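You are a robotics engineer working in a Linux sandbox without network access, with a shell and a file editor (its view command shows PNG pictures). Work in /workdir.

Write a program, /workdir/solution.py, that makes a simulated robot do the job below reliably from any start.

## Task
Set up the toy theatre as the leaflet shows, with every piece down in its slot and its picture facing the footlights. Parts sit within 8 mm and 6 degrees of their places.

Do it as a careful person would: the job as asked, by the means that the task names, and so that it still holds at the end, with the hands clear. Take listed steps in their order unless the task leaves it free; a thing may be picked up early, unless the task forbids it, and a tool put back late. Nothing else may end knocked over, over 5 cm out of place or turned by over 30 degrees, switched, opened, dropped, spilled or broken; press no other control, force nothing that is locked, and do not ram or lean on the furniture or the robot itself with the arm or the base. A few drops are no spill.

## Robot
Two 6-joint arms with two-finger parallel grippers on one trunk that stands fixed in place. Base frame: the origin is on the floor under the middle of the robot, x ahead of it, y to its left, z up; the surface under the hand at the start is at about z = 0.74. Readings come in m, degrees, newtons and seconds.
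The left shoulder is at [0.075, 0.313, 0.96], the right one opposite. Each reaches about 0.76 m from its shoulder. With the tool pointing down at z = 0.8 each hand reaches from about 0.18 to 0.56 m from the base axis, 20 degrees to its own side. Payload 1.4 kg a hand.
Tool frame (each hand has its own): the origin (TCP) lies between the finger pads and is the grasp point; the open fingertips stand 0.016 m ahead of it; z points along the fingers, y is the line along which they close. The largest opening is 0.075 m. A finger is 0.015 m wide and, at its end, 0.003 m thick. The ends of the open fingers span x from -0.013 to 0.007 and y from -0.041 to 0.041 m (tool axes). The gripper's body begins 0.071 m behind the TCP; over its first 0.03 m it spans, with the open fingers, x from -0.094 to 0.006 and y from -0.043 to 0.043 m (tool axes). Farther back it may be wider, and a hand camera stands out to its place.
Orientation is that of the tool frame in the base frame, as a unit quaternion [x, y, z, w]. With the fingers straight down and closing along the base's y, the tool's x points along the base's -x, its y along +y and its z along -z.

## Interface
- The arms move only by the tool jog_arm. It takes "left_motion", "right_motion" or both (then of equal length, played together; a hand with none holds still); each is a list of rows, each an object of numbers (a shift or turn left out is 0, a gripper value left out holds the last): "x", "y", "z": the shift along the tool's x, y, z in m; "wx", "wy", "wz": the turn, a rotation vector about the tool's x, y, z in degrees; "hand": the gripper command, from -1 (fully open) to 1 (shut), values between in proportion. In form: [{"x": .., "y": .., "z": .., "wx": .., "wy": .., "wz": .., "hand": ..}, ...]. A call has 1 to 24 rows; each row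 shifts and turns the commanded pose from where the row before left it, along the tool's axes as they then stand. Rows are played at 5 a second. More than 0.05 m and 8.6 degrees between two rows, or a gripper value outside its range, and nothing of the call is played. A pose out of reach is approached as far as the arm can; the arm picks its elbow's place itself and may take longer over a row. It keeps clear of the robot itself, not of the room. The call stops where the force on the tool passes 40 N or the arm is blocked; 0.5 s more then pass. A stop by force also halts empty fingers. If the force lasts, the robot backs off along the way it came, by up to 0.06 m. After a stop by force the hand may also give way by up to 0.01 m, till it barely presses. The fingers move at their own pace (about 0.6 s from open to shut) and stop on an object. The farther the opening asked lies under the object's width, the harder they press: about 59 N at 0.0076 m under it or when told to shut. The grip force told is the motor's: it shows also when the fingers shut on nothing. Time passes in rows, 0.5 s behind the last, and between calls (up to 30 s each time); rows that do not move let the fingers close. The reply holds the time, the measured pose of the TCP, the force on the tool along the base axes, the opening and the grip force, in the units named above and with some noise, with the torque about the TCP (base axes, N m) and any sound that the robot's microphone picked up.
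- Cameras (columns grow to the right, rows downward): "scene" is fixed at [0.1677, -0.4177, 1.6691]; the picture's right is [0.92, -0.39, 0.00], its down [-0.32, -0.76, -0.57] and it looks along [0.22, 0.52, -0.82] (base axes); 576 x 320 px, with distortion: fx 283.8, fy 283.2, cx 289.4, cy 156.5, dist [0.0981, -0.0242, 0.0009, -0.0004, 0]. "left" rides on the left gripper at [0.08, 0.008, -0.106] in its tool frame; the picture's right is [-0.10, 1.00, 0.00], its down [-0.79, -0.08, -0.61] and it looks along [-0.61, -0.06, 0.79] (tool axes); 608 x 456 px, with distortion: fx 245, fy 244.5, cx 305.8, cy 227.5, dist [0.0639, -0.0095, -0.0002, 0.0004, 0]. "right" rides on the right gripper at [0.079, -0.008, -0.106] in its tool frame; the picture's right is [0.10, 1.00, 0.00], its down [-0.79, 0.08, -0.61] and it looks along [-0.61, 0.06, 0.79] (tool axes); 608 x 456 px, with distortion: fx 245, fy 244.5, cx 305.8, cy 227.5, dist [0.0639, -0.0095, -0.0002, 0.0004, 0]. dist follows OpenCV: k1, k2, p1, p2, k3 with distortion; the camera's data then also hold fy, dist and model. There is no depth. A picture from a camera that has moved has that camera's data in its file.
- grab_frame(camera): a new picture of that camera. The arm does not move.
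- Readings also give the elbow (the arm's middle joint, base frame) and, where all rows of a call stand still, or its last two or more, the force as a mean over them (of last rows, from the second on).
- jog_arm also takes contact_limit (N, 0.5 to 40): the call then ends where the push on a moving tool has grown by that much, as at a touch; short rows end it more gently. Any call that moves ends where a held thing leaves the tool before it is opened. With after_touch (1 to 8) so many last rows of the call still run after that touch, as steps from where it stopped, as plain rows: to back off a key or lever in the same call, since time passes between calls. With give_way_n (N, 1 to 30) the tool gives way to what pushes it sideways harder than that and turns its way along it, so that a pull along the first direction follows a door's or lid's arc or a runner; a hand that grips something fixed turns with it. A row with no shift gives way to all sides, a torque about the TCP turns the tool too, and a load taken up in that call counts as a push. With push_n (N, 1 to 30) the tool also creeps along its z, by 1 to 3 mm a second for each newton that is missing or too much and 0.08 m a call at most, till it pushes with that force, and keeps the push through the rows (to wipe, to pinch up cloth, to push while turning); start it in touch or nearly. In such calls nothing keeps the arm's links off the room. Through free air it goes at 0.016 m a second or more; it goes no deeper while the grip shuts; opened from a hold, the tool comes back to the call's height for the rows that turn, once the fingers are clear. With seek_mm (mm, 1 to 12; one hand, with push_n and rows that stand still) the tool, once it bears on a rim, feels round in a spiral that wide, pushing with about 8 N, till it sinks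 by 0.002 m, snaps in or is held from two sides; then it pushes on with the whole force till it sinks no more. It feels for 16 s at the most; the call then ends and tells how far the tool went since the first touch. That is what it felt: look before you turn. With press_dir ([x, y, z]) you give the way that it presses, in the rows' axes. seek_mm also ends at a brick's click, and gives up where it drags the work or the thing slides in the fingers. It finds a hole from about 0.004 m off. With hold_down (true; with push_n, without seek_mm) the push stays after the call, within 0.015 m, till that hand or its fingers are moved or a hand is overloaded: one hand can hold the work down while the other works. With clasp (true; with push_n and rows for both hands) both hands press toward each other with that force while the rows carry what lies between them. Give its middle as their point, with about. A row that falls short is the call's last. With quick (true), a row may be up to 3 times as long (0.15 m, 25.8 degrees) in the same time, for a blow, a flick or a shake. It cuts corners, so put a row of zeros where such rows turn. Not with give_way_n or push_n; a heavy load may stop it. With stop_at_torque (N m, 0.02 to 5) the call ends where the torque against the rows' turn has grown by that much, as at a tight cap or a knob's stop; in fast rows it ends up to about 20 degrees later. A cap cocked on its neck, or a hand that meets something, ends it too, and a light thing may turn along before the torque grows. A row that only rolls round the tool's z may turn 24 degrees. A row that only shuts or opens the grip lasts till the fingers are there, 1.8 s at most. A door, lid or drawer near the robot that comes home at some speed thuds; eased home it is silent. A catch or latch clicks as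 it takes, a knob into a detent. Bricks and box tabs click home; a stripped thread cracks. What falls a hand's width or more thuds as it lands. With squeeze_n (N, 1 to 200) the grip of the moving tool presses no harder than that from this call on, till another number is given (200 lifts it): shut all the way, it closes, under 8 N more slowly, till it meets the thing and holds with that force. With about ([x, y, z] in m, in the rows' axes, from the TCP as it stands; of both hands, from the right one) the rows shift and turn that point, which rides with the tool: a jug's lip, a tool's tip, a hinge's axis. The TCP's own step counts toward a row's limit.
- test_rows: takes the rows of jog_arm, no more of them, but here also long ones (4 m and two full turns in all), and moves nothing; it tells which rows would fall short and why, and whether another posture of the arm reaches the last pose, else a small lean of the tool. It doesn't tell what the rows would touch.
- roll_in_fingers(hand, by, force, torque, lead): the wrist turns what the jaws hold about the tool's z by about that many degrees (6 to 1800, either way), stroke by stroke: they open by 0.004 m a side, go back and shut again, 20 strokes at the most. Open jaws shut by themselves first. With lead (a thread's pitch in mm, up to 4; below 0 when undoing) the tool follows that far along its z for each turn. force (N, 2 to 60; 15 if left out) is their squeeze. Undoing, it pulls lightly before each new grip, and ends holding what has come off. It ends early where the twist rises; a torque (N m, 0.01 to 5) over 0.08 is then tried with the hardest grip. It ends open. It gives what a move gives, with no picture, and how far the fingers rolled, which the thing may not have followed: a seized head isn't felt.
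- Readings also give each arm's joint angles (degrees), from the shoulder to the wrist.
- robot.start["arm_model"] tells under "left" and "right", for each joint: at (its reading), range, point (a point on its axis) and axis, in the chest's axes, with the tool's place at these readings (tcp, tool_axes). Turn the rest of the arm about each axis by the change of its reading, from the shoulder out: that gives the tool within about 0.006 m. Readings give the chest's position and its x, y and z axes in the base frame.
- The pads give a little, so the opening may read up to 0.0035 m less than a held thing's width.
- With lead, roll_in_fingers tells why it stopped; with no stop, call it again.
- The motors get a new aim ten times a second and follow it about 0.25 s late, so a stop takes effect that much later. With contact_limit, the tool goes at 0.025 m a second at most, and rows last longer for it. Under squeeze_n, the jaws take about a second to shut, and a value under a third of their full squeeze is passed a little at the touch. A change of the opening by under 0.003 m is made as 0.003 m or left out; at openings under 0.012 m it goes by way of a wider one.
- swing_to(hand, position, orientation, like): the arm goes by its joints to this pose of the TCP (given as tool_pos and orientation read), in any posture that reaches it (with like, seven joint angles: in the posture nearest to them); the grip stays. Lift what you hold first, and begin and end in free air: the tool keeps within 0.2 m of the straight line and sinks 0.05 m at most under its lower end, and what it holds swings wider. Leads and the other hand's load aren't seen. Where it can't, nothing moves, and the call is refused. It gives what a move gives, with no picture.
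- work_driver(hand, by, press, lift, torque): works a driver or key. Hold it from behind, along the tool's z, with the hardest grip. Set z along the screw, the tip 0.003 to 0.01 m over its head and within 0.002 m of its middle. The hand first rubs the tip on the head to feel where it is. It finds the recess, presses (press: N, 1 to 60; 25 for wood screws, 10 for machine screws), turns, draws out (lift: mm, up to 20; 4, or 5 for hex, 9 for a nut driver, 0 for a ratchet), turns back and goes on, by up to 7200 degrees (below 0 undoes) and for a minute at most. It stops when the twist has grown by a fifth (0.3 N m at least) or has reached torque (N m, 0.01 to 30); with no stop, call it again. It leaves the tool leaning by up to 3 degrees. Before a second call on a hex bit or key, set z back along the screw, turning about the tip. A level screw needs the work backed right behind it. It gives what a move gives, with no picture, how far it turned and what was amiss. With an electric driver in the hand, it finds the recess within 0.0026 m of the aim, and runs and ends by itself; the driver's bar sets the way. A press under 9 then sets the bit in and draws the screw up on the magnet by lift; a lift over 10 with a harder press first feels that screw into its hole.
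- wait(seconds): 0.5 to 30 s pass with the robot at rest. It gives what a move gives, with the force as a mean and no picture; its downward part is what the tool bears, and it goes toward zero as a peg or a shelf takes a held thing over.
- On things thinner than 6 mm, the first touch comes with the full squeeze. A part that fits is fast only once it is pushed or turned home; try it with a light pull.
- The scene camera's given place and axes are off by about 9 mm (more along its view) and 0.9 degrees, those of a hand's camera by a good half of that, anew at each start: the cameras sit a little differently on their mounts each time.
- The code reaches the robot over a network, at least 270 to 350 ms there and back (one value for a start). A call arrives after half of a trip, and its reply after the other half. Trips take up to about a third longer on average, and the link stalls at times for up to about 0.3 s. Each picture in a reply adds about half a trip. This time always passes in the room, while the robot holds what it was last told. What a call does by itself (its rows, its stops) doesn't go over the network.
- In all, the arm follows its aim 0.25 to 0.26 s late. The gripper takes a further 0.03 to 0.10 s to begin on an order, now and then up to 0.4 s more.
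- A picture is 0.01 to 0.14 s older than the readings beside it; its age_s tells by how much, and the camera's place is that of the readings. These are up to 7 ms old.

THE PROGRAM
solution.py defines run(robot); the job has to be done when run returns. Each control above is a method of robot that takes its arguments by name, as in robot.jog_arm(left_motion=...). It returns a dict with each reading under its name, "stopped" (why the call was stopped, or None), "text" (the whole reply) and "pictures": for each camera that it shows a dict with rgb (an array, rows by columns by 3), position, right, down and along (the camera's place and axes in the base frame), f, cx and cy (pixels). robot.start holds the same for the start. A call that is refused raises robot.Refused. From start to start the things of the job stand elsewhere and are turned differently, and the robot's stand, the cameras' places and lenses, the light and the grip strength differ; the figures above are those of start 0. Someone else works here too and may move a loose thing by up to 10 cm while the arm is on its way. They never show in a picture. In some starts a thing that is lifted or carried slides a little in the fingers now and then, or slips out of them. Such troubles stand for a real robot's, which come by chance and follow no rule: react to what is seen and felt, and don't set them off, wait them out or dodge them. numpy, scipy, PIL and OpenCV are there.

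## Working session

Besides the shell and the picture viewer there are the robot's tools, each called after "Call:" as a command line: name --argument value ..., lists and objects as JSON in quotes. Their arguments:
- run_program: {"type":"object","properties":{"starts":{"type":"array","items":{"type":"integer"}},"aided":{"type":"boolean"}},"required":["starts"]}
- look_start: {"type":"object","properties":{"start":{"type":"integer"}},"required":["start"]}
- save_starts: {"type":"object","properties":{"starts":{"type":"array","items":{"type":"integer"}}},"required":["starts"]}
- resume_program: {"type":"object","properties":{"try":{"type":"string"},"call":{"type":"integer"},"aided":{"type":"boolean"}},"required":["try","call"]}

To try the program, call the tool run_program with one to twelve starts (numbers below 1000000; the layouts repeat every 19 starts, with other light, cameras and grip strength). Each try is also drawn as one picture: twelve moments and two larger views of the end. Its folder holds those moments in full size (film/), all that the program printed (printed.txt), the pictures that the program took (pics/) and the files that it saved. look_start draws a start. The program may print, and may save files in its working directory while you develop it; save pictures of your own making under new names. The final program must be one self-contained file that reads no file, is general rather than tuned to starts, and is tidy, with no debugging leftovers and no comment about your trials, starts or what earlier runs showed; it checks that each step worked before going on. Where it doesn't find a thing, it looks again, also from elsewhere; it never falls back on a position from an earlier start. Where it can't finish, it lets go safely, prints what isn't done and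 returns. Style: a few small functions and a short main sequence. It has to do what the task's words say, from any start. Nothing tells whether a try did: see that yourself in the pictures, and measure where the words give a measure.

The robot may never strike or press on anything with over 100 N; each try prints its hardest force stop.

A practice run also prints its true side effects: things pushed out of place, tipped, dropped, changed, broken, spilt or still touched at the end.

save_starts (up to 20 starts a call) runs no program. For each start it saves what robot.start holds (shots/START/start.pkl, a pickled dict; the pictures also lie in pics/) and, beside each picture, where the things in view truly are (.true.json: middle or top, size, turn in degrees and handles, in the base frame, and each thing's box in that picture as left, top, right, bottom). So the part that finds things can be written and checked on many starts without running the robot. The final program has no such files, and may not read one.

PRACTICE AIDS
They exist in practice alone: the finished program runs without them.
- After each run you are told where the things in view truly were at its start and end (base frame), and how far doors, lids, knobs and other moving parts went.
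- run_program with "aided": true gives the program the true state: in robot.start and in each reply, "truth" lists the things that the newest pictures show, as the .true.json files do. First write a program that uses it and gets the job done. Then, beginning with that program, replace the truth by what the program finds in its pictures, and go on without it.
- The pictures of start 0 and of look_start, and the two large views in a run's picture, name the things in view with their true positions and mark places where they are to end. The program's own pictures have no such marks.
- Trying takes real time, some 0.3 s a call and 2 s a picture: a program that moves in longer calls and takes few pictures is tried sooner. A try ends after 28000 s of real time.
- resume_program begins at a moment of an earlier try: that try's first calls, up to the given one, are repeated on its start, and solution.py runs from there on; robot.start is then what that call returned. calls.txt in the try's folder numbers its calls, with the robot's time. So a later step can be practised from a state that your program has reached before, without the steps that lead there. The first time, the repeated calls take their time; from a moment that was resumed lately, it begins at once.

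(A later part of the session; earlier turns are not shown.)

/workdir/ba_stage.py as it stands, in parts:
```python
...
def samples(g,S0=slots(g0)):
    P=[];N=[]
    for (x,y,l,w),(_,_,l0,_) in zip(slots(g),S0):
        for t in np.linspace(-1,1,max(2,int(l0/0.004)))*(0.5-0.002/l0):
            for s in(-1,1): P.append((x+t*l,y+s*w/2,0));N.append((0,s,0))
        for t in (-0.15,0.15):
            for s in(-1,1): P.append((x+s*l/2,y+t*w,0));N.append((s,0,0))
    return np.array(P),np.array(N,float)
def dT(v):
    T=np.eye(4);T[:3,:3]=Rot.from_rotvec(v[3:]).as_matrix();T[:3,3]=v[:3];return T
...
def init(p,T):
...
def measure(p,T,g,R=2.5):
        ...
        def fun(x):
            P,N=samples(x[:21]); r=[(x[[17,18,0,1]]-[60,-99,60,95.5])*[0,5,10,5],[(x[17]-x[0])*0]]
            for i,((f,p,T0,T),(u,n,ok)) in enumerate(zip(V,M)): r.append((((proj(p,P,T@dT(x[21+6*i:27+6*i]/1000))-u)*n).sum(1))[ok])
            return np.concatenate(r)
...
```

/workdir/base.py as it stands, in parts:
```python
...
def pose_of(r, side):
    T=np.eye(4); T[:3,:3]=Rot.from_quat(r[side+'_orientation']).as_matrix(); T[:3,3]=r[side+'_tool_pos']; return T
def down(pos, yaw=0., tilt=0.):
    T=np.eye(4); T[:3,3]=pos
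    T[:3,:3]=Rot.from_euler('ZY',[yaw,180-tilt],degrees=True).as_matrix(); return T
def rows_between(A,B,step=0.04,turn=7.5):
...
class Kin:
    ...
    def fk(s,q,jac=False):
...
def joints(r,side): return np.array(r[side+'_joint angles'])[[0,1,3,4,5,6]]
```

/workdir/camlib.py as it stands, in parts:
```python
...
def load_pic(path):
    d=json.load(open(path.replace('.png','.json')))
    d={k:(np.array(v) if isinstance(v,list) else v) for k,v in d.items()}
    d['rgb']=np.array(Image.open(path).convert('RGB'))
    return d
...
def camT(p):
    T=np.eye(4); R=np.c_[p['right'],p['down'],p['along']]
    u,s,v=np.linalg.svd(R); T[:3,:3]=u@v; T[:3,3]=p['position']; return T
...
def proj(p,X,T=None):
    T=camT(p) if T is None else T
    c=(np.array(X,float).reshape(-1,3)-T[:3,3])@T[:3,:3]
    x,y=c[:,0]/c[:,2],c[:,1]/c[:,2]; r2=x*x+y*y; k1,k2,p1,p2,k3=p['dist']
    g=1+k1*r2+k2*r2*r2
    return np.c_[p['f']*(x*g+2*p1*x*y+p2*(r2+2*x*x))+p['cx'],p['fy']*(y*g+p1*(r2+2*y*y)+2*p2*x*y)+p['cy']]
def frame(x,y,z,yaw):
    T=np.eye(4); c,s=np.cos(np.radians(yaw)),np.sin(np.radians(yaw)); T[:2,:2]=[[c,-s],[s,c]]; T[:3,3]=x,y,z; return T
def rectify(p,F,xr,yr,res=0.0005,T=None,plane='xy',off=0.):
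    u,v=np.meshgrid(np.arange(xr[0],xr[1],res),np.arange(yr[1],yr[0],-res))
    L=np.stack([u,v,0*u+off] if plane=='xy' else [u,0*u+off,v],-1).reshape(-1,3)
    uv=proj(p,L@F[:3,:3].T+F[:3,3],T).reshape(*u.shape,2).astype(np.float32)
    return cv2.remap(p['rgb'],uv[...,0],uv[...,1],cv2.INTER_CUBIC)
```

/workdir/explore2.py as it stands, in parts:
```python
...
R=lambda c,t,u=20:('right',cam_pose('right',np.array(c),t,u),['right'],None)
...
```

View /workdir/tmp/a.png

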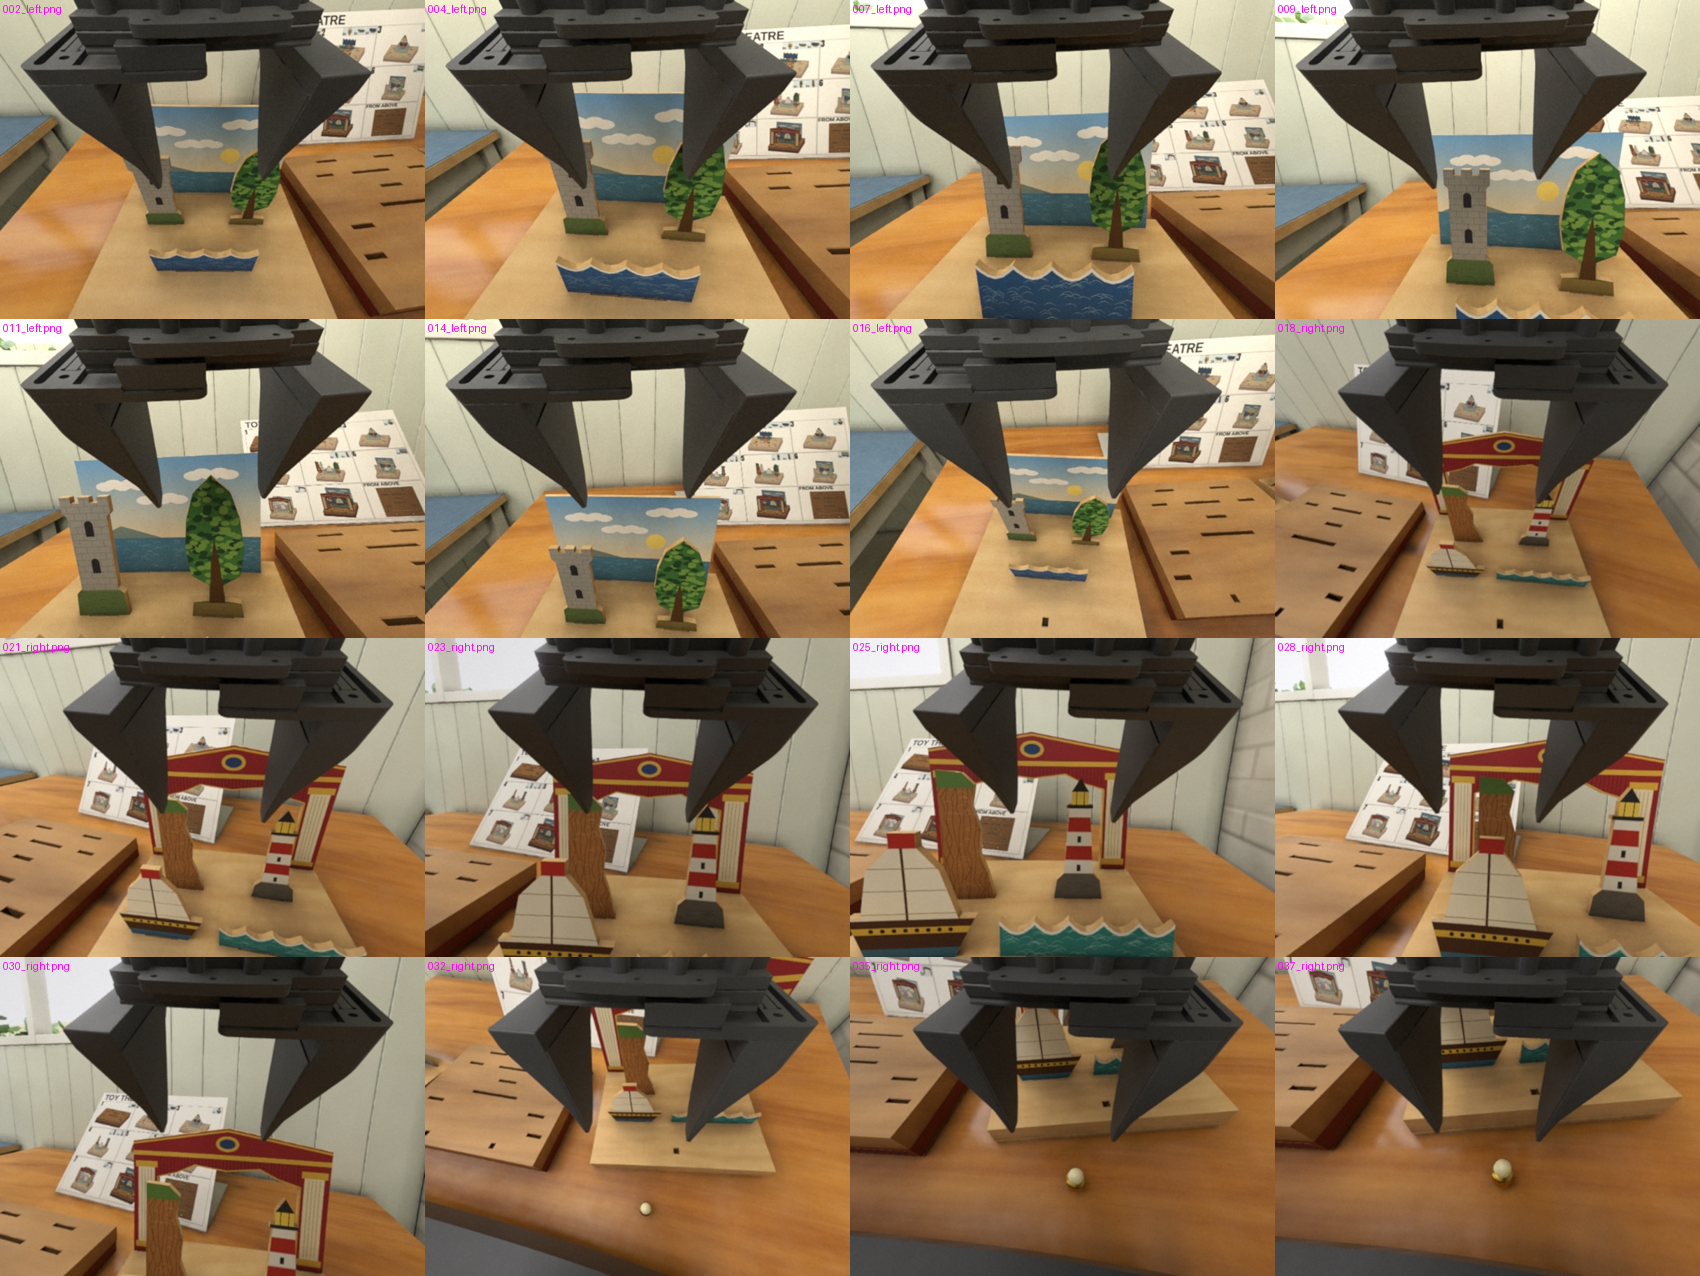

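View /workdir/tmp/b.png

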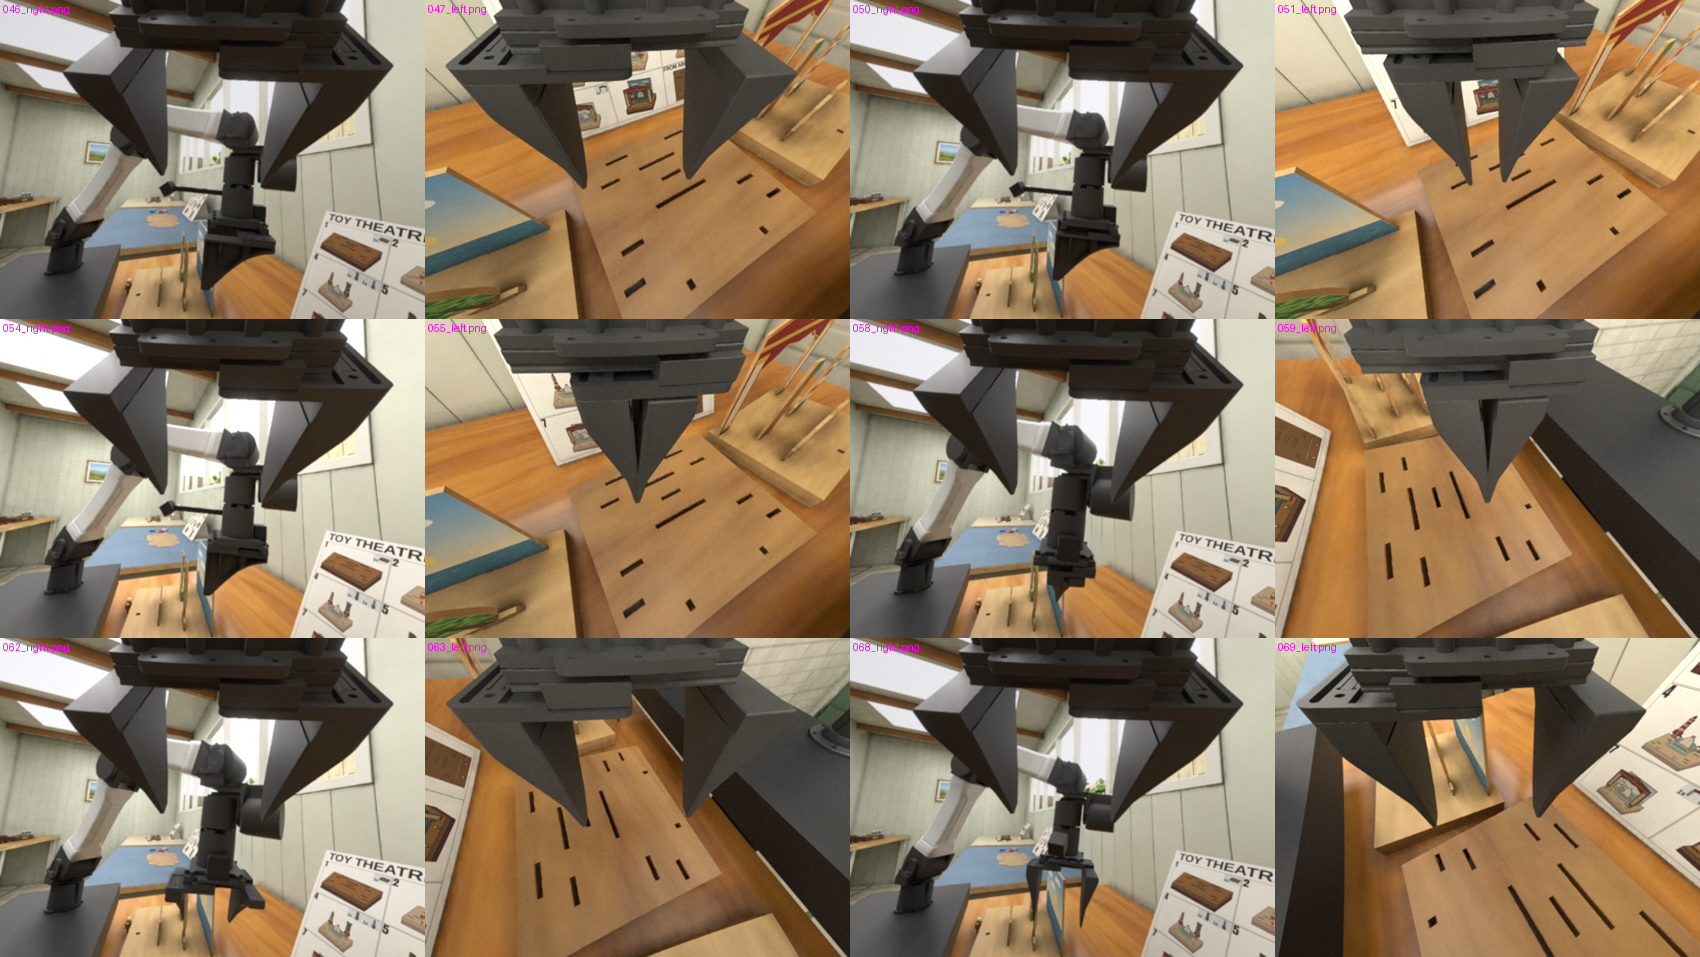

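```bash
cd /workdir; cat > outl.py <<'E'
from ba_stage import *
from base import Kin,joints,pose_of
st=pickle.load(open('shots/13/start.pkl','rb'))
logs=pickle.load(open('runs/004_start13/log.pkl','rb'))+pickle.load(open('runs/005_start13/log.pkl','rb'))
F=frame(0.347,-0.036,0.788,-89)
D={'left':[],'right':[]}
for r in logs:
    for c,p in r['pictures'].items():
        if c=='scene': continue
        T0=np.linalg.inv(F)@camT(p); T=init(p,T0)
        if T is None or np.linalg.norm(T[:3,3])>0.5: continue
        for it in range(3):
            u,n,ok=measure(p,T,g0); P,N=samples(g0)
            s=least_squares(lambda v:((proj(p,P,T@dT(v))-u)*n).sum(1)[ok],np.zeros(6),loss='soft_l1',f_scale=.3); T=T@dT(s.x)
        if ok.sum()>150 and np.median(abs(s.fun))<0.4: D[c].append((joints(r,c),camT(p),F@T))
def corr(k,q,C,x):
    T,J,P=k.fk(q,True); tau=-J[2]  # sag per unit load at the tool
    A=k.fk(q+x[:6]+np.r_[0,x[6:9],0,0]*tau)@np.linalg.inv(T)@C
    return A@dT(np.r_[x[9:12]/1000,np.radians(x[12:15])])
X={}
for c in D:
    k=Kin(st,c)
    def f(x):
        r=[x/np.r_[[2]*6,[5]*3,[4]*3,[.5]*3]]
        for q,C,T in D[c]:
            E=np.linalg.inv(T)@corr(k,q,C,x); r.append(np.r_[E[:3,3]*1000/1.5,np.degrees(Rot.from_matrix(E[:3,:3]).as_rotvec())/.25])
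        return np.concatenate(r)
    s=least_squares(f,np.zeros(15),loss='soft_l1'); X[c]=s.x; print(c,len(D[c]),np.round(s.x,2)); print(np.round(s.fun[15:].reshape(-1,6)*[1.5,1.5,1.5,.25,.25,.25],1))
V=[]
for r in logs:
    for c,p in r['pictures'].items():
        if c!='scene': V.append((c,p,corr(Kin(st,c),joints(r,c),camT(p),X[c])))
pickle.dump(V,open('tmp/V13.pkl','wb'))
E
python3 outl.py; python3 - <<'E'
from camlib import *
V=pickle.load(open('tmp/V13.pkl','rb'))[23:]
tr={t['name'].split()[0]:t for t in json.load(open('shots/13/pics/000_scene.true.json'))['things']}; tr['arch']=tr['theatre']
def view(n,i,w,h,res):
    t=tr[n]; F=frame(*t['centre'][:2],0.772,t['yaw']); c,p,T=V[i]
    m=rectify(p,F,(-w,w),(-0.012,h),res,T,'xz',-0.0025)
    for x in np.arange(-round(w,2),w,.01):
        for y in np.arange(0,h,.01): cv2.circle(m,(round((x+w)/res),round((h-y)/res)),2 if abs(x)<1e-6 or round(y*100)%5==0 else 1,(255,0,255),-1)
    return m
a=np.hstack([view(n,i,w,0.16,0.00025) for n,i,w in [('castle',3,.04),('tree',4,.04),('lighthouse',10,.04),('cliff',10,.04),('ship',11,.06)]])
b=np.hstack([view(n,i,.08,0.06,0.00025) for n,i in [('blue',1),('teal',8)]])
W=np.zeros((a.shape[0]+b.shape[0],a.shape[1],3),np.uint8); W[:len(a)]=a; W[len(a):,:b.shape[1]]=b
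Image.fromarray(W).save('tmp/a.png')
Image.fromarray(np.hstack([view('arch',12,.15,.21,.00035),view('arch',10,.15,.21,.00035)])).save('tmp/b.png')
E
```

```text
left 15 [-1.94  2.93 -2.57  2.84 -0.63  0.78 -0.95  2.94 -3.   -0.55  4.94 10.24
 -0.28  0.03  0.  ]
[[-0.7  2.2 -2.5  0.1  0.7  0.5]
 [ 1.3 -1.5  0.9 -0.5  0.2  0. ]
 [-0.5 -1.4  0.9 -0.2 -0.3 -0.2]
 [ 2.1 -1.   1.3  0.1 -0.2 -0.5]
 [-1.3 -0.6  0.5 -0.3 -0.2 -0.2]
 [-0.2  1.4 -0.2 -0.1  0.7  0.1]
 [ 3.2 -0.9 -6.6  0.   0.6  0.3]
 [ 0.3 -1.2 -7.4  0.1  0.6  0.5]
 [ 1.4  0.7 -6.2  0.4  0.5  0.1]
 [-0.5 -1.1  0.2 -0.  -0.3 -0.2]
 [-1.2 -0.9  0.1  0.  -0.2 -0.1]
 [-0.6 -0.5  0.1  0.1 -0.2 -0.2]
 [-0.2  3.1  1.3 -0.  -0.1 -0. ]
 [-0.   2.3  0.8 -0.2 -0.2  0. ]
 [-0.5  3.4  0.2  0.6 -0.  -0. ]]
right 6 [-0.46  2.45 -1.33  1.04 -1.62 -0.54 -0.16  3.78  1.45  0.85  4.48  7.06
  0.13  0.18  0.05]
[[ 2.3  0.6 -0.1 -0.1 -0.2 -0.1]
 [-0.9 -0.7 -2.8 -0.1  0.1  0.1]
 [ 6.1  3.   2.4  0.4  0.1 -0.1]
 [-1.7 -0.4  0.8 -0.1  0.  -0. ]
 [-0.1 -0.1  0.1  0.2  0.   0. ]
 [-1.  -1.9 -2.  -0.1 -0.2  0.1]]
```

View /workdir/tmp/a.png

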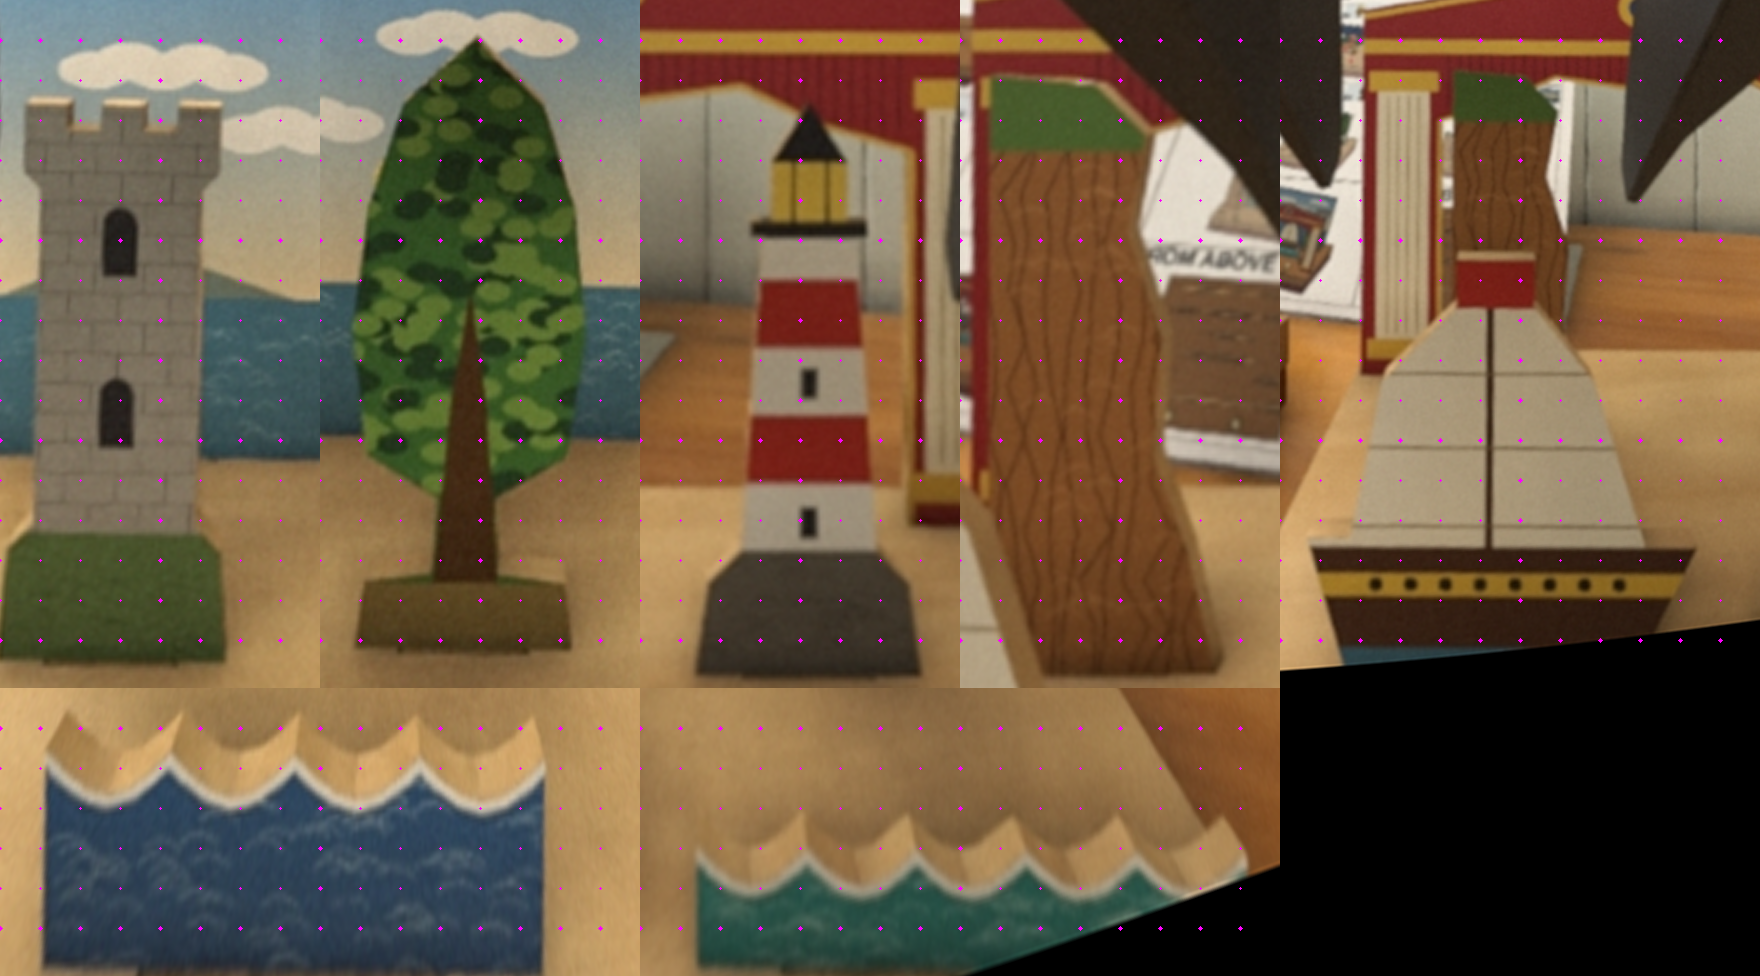

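View /workdir/tmp/b.png

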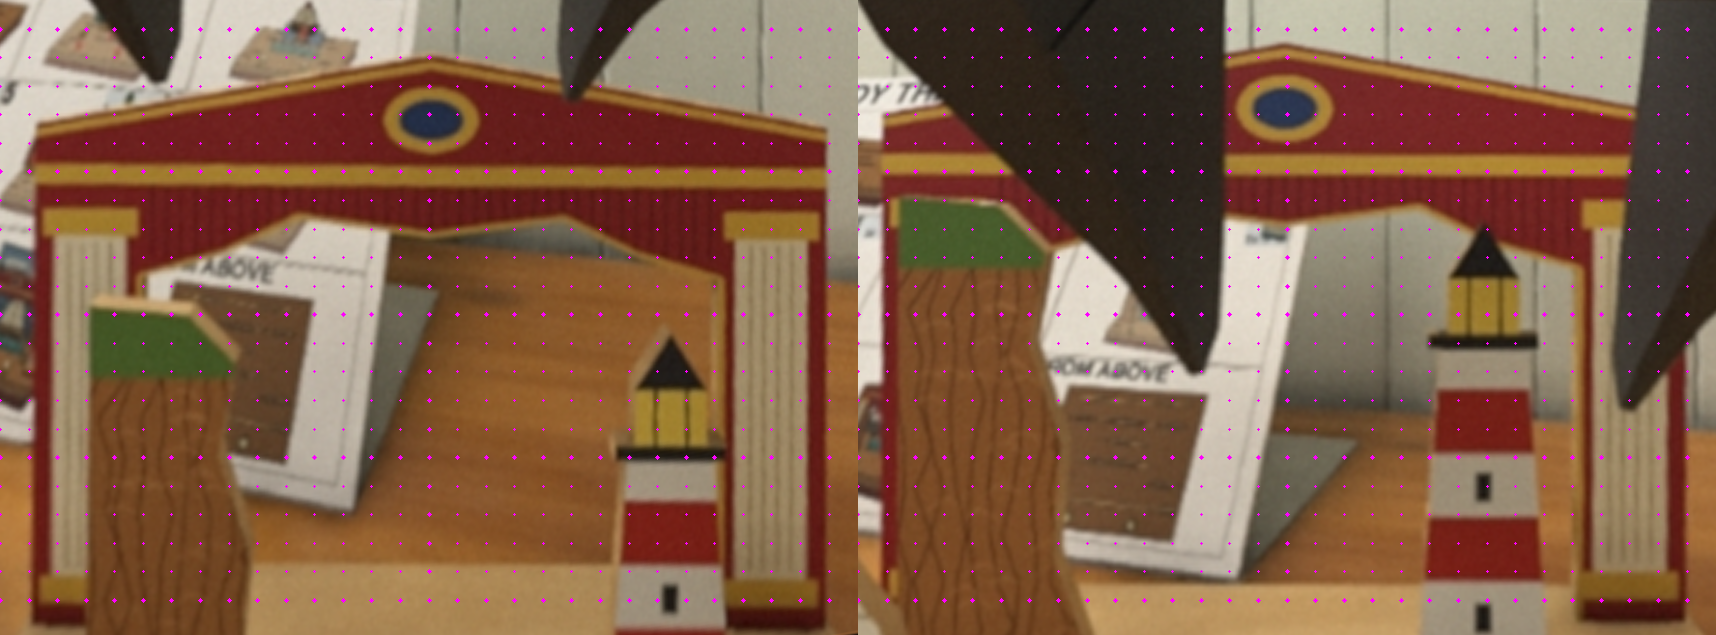

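```bash
cd /workdir; python3 - <<'E'
from camlib import *
from base import *
V=pickle.load(open('tmp/V13.pkl','rb'))[23:]
log=pickle.load(open('runs/005_start13/log.pkl','rb'))
st=pickle.load(open('shots/13/start.pkl','rb'));k=Kin(st,'left')
VV=V[18:]; out=[]
for j,li in ((0,19),(2,21),(4,23),(5,24)):
    c,p,T=VV[2*j]; r=log[li]; c2,p2,T2=VV[2*j+1]
    # true tool = corrected camera minus mount error
    from ba_stage import dT
    G=T2@np.linalg.inv(dT(np.r_[-.0005,.005,.010,0,0,0]))@np.linalg.inv(camT(p2))@pose_of(r,'left')
    S=4; x0,y0=170,30
    m=cv2.resize(np.clip(255*(p['rgb']/255.)**0.6,0,255).astype(np.uint8)[y0:y0+280,x0:x0+220],None,fx=S/1.5,fy=S/1.5,interpolation=cv2.INTER_CUBIC)
    def line(P,col,G=G):
        u=(proj(p,np.array(P)@G[:3,:3].T+G[:3,3],T)-[x0,y0]+.5)*S/1.5; cv2.polylines(m,[u.astype(np.int32)],False,col,1)
    g=r['left_finger_gap']/2
    for s in (-1,1):
        line([(.007,s*g,.016),(-.013,s*g,.016),(-.094,s*g,-.071),(.006,s*g,-.071),(.007,s*g,.016)],(255,0,0))
        line([(.0,s*g,.016),(.0,s*(g+.03),-.071),(-.094,s*(g+.03),-.071)],(255,128,0))
        line([(.006,s*.043,-.071),(-.094,s*.043,-.071),(-.094,s*.043,-.101),(.006,s*.043,-.101),(.006,s*.043,-.071)],(0,255,0))
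    for z in (-.11,-.166,-.2): line([(-.044+.03*np.cos(a),.03*np.sin(a),z) for a in np.linspace(0,6.3,20)],(0,255,255))
    line([(-.02,0,-.12),(.08,.008,-.106)],(255,0,255))
    _,_,P=k.fk(joints(r,'left'),True); line(P,(255,255,0),G@np.linalg.inv(pose_of(r,'left')))
    out.append(m[::-1,::-1])
Image.fromarray(np.hstack(out[:3])).save('tmp/a.png')
p=load_pic('runs/005_start13/pics/037_right.png')
Image.fromarray(p['rgb'][::-1,::-1][275:335,295:355]).resize((600,600),Image.BICUBIC).save('tmp/b.png')
E
```

```text
(no output)
```

View /workdir/tmp/a.png

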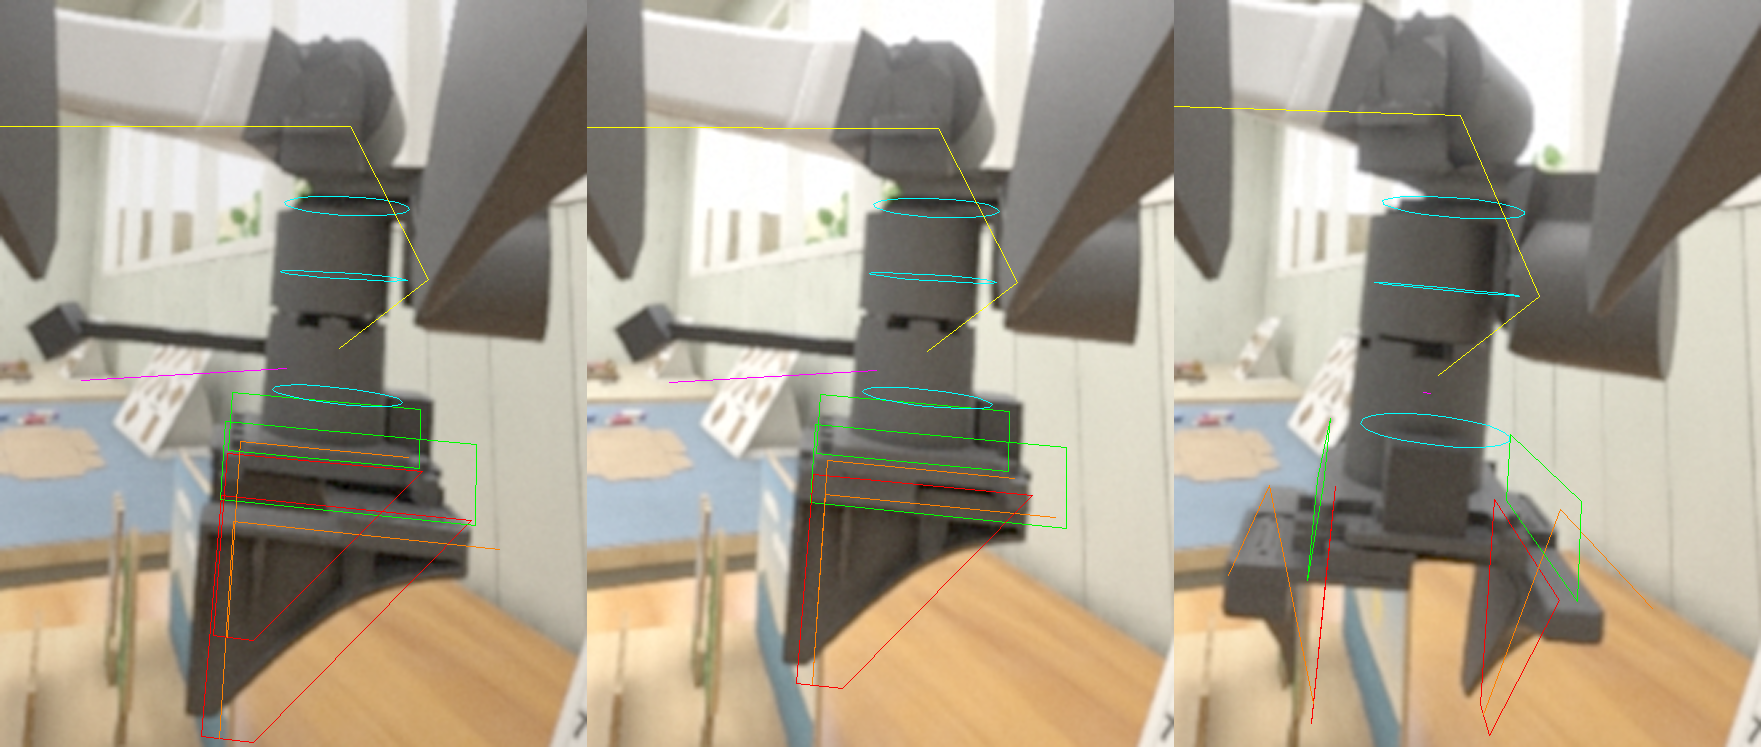

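View /workdir/tmp/b.png

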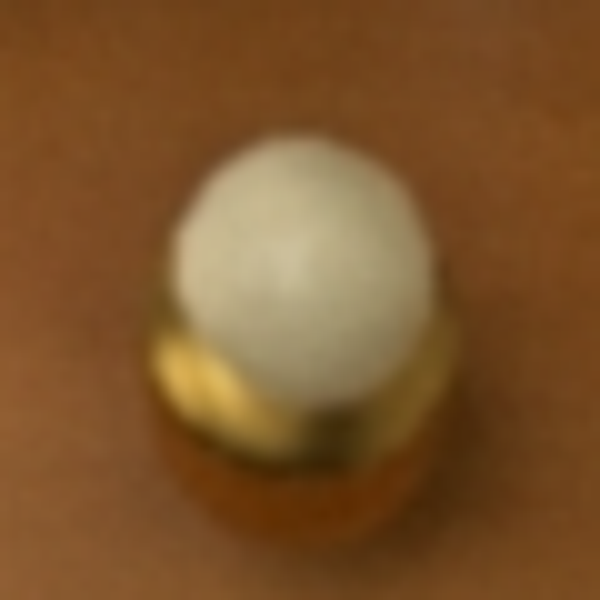

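```bash
cd /workdir; cat > reach.py <<'E'
import numpy as np, cv2, json, pickle
from camlib import frame
def mirror(h): return h+[(-x,z) for x,z in h[::-1] if x]
def wave(n,w,h): return [(w,0)]+[(w-2*w*i/(4*n),h-8.5*abs(np.sin(np.pi*i/4))) for i in range(4*n+1)]+[(-w,0)]
OUT={'teal':wave(5,66,29),'blue':wave(4,58,50),
'ship':mirror([(33,0),(45,30),(35,30),(24,72),(9,87),(9,98)]),
'castle':mirror([(27,0),(26,25),(19.5,30),(19.5,108),(23.5,113),(23.5,130),(13,130),(13,124),(5.5,124),(5.5,130)]),
'lighthouse':mirror([(27,0),(24,22),(16,29.5),(12,104),(13.5,104),(13.5,108),(9,108),(9,122),(0,136)]),
'tree':mirror([(26,0),(24,16),(7.5,17.5),(7,36),(24.5,46),(28,75),(25,105),(17,130),(0,146)]),
'cliff':[(27,0),(22,25),(14,50),(14,80),(7,108),(10,128),(-1,139),(-27,142),(-27,0)],
'sky':mirror([(115,0),(115,160)]),
'arch':mirror([(0,134),(46,140),(99,119),(99,0),(135,0),(135,171),(0,194)])}
SEAT={'teal':(0,-8),'blue':(0,60),'ship':(5,26),'castle':(88,60),'lighthouse':(-88,60),'tree':(100,-36),'cliff':(-100,-36),'sky':(0,96),'arch':(0,-72)}
SDF={}
for n,o in OUT.items():
    m=np.zeros((500,600),np.uint8); cv2.fillPoly(m,[np.round(np.array(o)+[300,150]).astype(np.int32)],1)
    SDF[n]=(cv2.distanceTransform(1-m,cv2.DIST_L2,5)-cv2.distanceTransform(m,cv2.DIST_L2,5))/1000
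def sdf2(n,x,z): return SDF[n][np.clip(z*1000+150.5,0,499).astype(int),np.clip(x*1000+300.5,0,599).astype(int)]
def dist_piece(n,F,P):
    L=(P-F[:3,3])@F[:3,:3]; return np.hypot(np.maximum(sdf2(n,L[...,0],L[...,2]),0),np.maximum(abs(L[...,1])-.0025,0))
def dist_box(F,h,P):
    L=(P-F[:3,3])@F[:3,:3]; return np.linalg.norm(np.maximum(np.stack([abs(L[...,0])-h[0],abs(L[...,1])-h[1],L[...,2]],-1),0),axis=-1)
def ik(side,T):
    sg=1 if side=='left' else -1
    x,y,z=T[...,:3,0],T[...,:3,1],T[...,:3,2]
    W=T[...,:3,3]-0.1662*z-0.0444*x-[0.06,0.3*sg,0.96]
    a=np.arctan2(W[...,1],W[...,0]); r=np.stack([np.cos(a),np.sin(a),0*a],-1); l=np.stack([-np.sin(a),np.cos(a),0*a],-1)
    th=np.arctan2((z*r).sum(-1),z[...,2])%(2*np.pi)
    q5=np.arccos(np.clip((z*l).sum(-1)*sg,-1,1))
    d=r*np.sin(th)[...,None]+np.cos(th)[...,None]*[0,0,1]; e=np.cross(d,l)
    u=np.hypot(W[...,0],W[...,1])-0.02-0.074*np.sin(th); v=W[...,2]-0.074*np.cos(th)
    D=np.hypot(u,v); c=(D*D-.264**2-.2522**2)/(2*.264*.2522); b=np.arccos(np.clip(c,-1,1))
    q2=np.arctan2(u,v)-np.arctan2(.2522*np.sin(b),.264+.2522*np.cos(b)); q3=b+np.radians(13.76)
    q6=np.arctan2((y*e).sum(-1),-(x*e).sum(-1))*-sg
    q=np.degrees(np.stack([-sg*a,q2,q3,th-q2-q3,q5,q6],-1))
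    m=np.minimum(q-[-148,-88,28,-88,2,-118],[173,118,175,88,178,118]-q).min(-1)
    o=np.array([0.06,0.3*sg,0.96]); Wc=W+o; J4=Wc-0.074*d; J3=o+r*(0.02+.264*np.sin(q2))[...,None]+(.264*np.cos(q2))[...,None]*[0,0,1]
    arm=np.stack([Wc+.06*e,Wc+.08*e,J4,J4*.8+J3*.2,J4*.6+J3*.4,J4*.4+J3*.6,J4*.2+J3*.8,J3],-2)
    return q,m,arm
ARM_R=np.array([.035,.035,.04,.035,.035,.035,.035,.045])
def hand(gap):
    S=[]
    for s in (-1,1):
        for z,xs,r in ((.008,[-.003],.004),(-.005,[0,-.01],.005),(-.02,[-.002,-.014,-.024],.007),(-.038,[-.004,-.02,-.036],.010),(-.056,[-.008,-.03,-.052,-.078],.014)):
            S+=[(x,s*(gap/2+r),z,r) for x in xs]
    S+=[(x,y,-.086,.017) for x in (-.009,-.032,-.056,-.079) for y in (-.03,0,.03)]
    S+=[(-.044,0,z,.033) for z in (-.11,-.14,-.17)]+[(x,0,-.122,.009) for x in (0,.02,.04,.06)]+[(.092,0,-.12,.02)]
    return np.array(S)
def body(side,T,gap):
    q,m,arm=ik(side,T); H=hand(gap)
    P=np.einsum('nij,kj->nki',T[:,:3,:3],H[:,:3])+T[:,None,:3,3]
    return q,m,np.concatenate([P,arm],1),np.r_[H[:,3],ARM_R]
def grasps(n):
    G=[];I=[]
    xs,zs=np.meshgrid(np.arange(-.128,.129,.004 if n not in('sky','arch') else .008),np.arange(.008,.19,.004)); ok=(sdf2(n,xs,zs)<-.006)&(sdf2(n,xs,zs)>-.022)
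    H=hand(0); far=H[:,2]<-.05
    for phi in range(-110,111,10):
        for flip in (1,-1):
            z=np.array([np.sin(np.radians(phi)),0,-np.cos(np.radians(phi))]); y=np.array([0,flip,0.]); R=np.c_[np.cross(y,z),y,z]
            p=np.c_[xs[ok],0*xs[ok],zs[ok]]; P=p[:,None]+H[:,:3]@R.T
            far=(H[:,2]<-.07); good=((sdf2(n,P[...,0],P[...,2])-H[:,3])[:,far].min(1)>.004)&((P[...,2]-H[:,3]).min(1)>.002)
            for a in p[good]:
                T=np.eye(4);T[:3,:3]=R;T[:3,3]=a;G.append(T);I.append((phi,flip,a[0],a[2]))
    return np.array(G),np.array(I)
def world(s):
    t=json.load(open(f'shots/{s}/pics/000_scene.true.json'))['things']
    B=[];Pc={}
    for x in t:
        n=x['name']; 
        if n=='theatre stage': S=frame(*x['centre'][:2],.788,x['yaw']); B.append((S,(.14,.1175)))
        elif 'holder' in n: B.append((frame(*x['centre'][:2],.772,x['yaw']),(.1375,.11)))
        elif n=='theatre arch': Pc['arch']=frame(*x['centre'][:2],.772,x['yaw'])
        elif n.split()[0] in OUT: Pc[n.split()[0]]=frame(*x['centre'][:2],.772,x['yaw'])
    B.append((frame(0,0,.74,0),(2,2))); B.append((frame(-.03,0,.86,0),(.17,.4)))
    return S,B,Pc
def feas(side,n,F,G,B,Pc,lift=.032):
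    ok=np.ones(len(G),bool); cl=np.full(len(G),1.)
    for dz in (0,lift):
        T=F@G; T[:,2,3]+=dz; ok&=ik(side,T)[1]>3
    i=np.where(ok)[0]
    for dz in (0,lift):
        T=F@G[i]; T[:,2,3]+=dz; q,m,P,R=body(side,T,.02)
        D=[dist_box(f,h,P) for f,h in B]+[dist_piece(k,f,P) for k,f in Pc.items() if k!=n]
        cl[i]=np.minimum(cl[i],(np.min(D,0)-R).min(1))
    return ok&(cl>.004)
if __name__=='__main__':
    GR={n:grasps(n) for n in OUT}; print({n:len(g[0]) for n,g in GR.items()})
    for s in range(19):
        S,B,Pc=world(s); line=f'{s:2d} {S[0,3]:.2f},{S[1,3]:5.2f},{np.degrees(np.arctan2(S[1,0],S[0,0])):4.0f} '
        for n in OUT:
            G,I=GR[n]; Fs=S@frame(*np.array(SEAT[n])/1000,0,0); res='';w=''
            for side in ('left','right'):
                a=feas(side,n,Pc[n],G,B,Pc); b=feas(side,n,Fs,G,B,Pc)
                if (a&b).any(): res+=f'{side[0].upper()}{abs(I[a&b,0]).min():.0f}'
                w+=(side[0]+'p' if a.any() else '')+(side[0]+'s' if b.any() else '')
            line+=f'{n[:3]}:{res or "["+w+"]":9s}'; Pc[n]=Fs
        print(line)
E
python3 - <<'E'
from reach import *
from base import *
for side in ('left','right'):
  for r in pickle.load(open('runs/004_start13/log.pkl','rb'))[3:14:5]+pickle.load(open('runs/005_start13/log.pkl','rb'))[-3::2]:
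    print(np.round(ik(side,pose_of(r,side))[0]-joints(r,side),1))
E
time python3 reach.py
```

```text
[-0.1  0.1 -0.1  0.  -1.1 -0.1]
[ 0.1  0.  -0.  -0.  -4.2 -0.1]
[ 0.1  0.1 -0.  -0.1 -4.2 -0. ]
[ 0.   0.1 -0.1  0.   0.1 -0. ]
[-0.  -0.1  0.1 -0.2  0.1 -0. ]
[ 0.   0.1 -0.2  0.   0.7  0. ]
[-0.   0.2 -0.1 -0.  13.  -0. ]
[  0.    0.2  -0.4   0.2 -31.8   0. ]
[ 0.1  0.1 -0.2  0.1 84.7  0.1]
[-0.  -0.   0.  -0.  84.8  0. ]
{'teal': 556, 'blue': 3210, 'ship': 3146, 'castle': 3950, 'lighthouse': 2099, 'tree': 4764, 'cliff': 4443, 'sky': 3942, 'arch': 7204}
 0 0.43, 0.13, 174 tea:R10      blu:L0       shi:R20      cas:L0       lig:[lsrp]   tre:L0       cli:R80      sky:L0       arc:[lplsrprs]
 1 0.49, 0.14, -87 tea:L30R40   blu:L0       shi:L10R60   cas:[lplsrs] lig:[lsrp]   tre:[lplsrs] cli:L30R70   sky:[lplsrs] arc:L30R10   
 2 0.45,-0.05, -92 tea:R0       blu:L10R50   shi:R0       cas:L50      lig:[lsrp]   tre:L30R70   cli:R10      sky:L20      arc:[lsrs]   
 3 0.50, 0.10,  -4 tea:[lsrprs] blu:L0       shi:L20      cas:[ls]     lig:[lsrprs] tre:[lsrs]   cli:L40R10   sky:[lsrs]   arc:L40      
 4 0.41, 0.06, -94 tea:R0       blu:L0       shi:L40R10   cas:[lplsrs] lig:[lsrp]   tre:L0R60    cli:L50R30   sky:L0       arc:L50      
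 5 0.42, 0.00, -85 tea:R0       blu:L0R50    shi:L40R0    cas:L40      lig:[lsrp]   tre:L20      cli:L50R20   sky:L0       arc:L50R0    
 6 0.40,-0.00, -89 tea:R0       blu:L0R50    shi:L50R0    cas:[lplsrs] lig:[lsrprs] tre:L10R50   cli:L70R10   sky:L0R60    arc:[lsrprs] 
 7 0.51,-0.06, -87 tea:R0       blu:[lplsrs] shi:R0       cas:[lprs]   lig:[rp]     tre:R70      cli:R30      sky:[lsrp]   arc:[lsrprs] 
 8 0.51, 0.15,-172 tea:R40      blu:L0       shi:R40      cas:L0       lig:[lsrp]   tre:L0       cli:[lplsrp] sky:L0       arc:[lplsrprs]
 9 0.44, 0.06, -88 tea:R10      blu:L0       shi:L60R20   cas:L30      lig:[lsrp]   tre:L10      cli:R40      sky:[lplsrs] arc:R0       
10 0.39, 0.11,   1 tea:L30R0    blu:L0       shi:L10      cas:L0       lig:R10      tre:L10      cli:L30R0    sky:[lsrs]   arc:L50      
11 0.46,-0.00,   6 tea:R0       blu:L0       shi:L30R10   cas:L20      lig:R0       tre:L40      cli:L40R0    sky:L0       arc:L40R0    
12 0.46, 0.10, -90 tea:R20      blu:L0       shi:R30      cas:L10      lig:[lsrp]   tre:L0R70    cli:R50      sky:[lplsrs] arc:R40      
13 0.35,-0.04, -89 tea:R0       blu:L0R30    shi:L50R0    cas:L30      lig:[lsrprs] tre:L10R30   cli:L60R0    sky:L0R40    arc:L80R0    
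14 0.41, 0.07, 176 tea:R0       blu:L0       shi:R0       cas:L10      lig:R20      tre:L0       cli:R50      sky:[lplsrs] arc:[lplsrs] 
15 0.41, 0.16, -93 tea:L30R20   blu:L0       shi:L10R30   cas:L0       lig:[lsrp]   tre:L0       cli:L30R50   sky:L0       arc:L40R10   
16 0.44, 0.06, -87 tea:R0       blu:L0       shi:L20R20   cas:L30      lig:[lsrp]   tre:L10      cli:L40R30   sky:L0       arc:L40R0    
17 0.47, 0.05, -90 tea:R10      blu:L0       shi:R30      cas:[lplsrs] lig:[lsrp]   tre:L20      cli:R40      sky:[lsrs]   arc:R10      
18 0.38, 0.10, -89 tea:R10      blu:L0       shi:L20R10   cas:[lplsrs] lig:[lsrp]   tre:L0R70    cli:R30      sky:L0       arc:L70      
real	0m36.285s
user	0m34.546s
sys	0m1.832s
```

```bash
cd /workdir; sed -i 's/q5=np.arccos(np.clip((z\*l).sum(-1)\*sg,-1,1))/q5=np.arccos(np.clip(-(z*l).sum(-1)*sg,-1,1))/' reach.py
cat > explore3.py <<'E'
def run(robot):
    log=[]; s='left'; k=Kin(robot.start,s)
    st={'q':joints(robot.start,s).astype(float)}
    def go(q,tag,pic=False,n=1,**kw):
        q0=st['q']; q=np.array(q,float); n=max(n,int(np.ceil(np.abs(q-q0).max()/4)))
        Ts=[k.fk(q0+(q-q0)*i/n) for i in range(n+1)]
        rows=[x for a,b in zip(Ts,Ts[1:]) for x in rows_between(a,b)]
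        for i in range(0,len(rows),24): r=robot.jog_arm(**{s+'_motion':rows[i:i+24]},**kw)
        st['q']=q; r['cmd']=q; r['tag']=tag
        if pic: r['pictures']=robot.grab_frame(camera=s)['pictures']
        log.append(r); return r
    go(k.ik(down([0.33,0.2,1.0],-30,0))[0],'a')
    q0=k.ik(down([0.34,0.02,0.9],-80,0))[0]
    go(q0,'a',True)
    for j in range(6):
        e=np.eye(6)[j]
        for d in (-4,0,0.2,0.4,0.1,-0.3,-0.7,-1.1,-1.5,-2,-3,4,0): go(q0+e*d,f'j{j}',d==0)
    log.append(dict(robot.wait(seconds=3),tag='wait',cmd=q0))
    for d in (-3,-2,-1,0,1,2): go(q0+d,'slow',False,8)
    go(q0,'back')
    go(k.ik(down([0.34,0.02,0.82],-80,0))[0],'low',True)
    for z in np.arange(0.81,0.765,-0.005): go(k.ik(down([0.34,0.02,z],-80,0))[0],'press',z<0.77)
    for z in np.arange(0.78,0.83,0.01): go(k.ik(down([0.34,0.02,z],-80,0))[0],'lift')
    pickle.dump(log,open('log.pkl','wb'))
E
cat base.py explore3.py > solution.py
```

```text
(no output)
```

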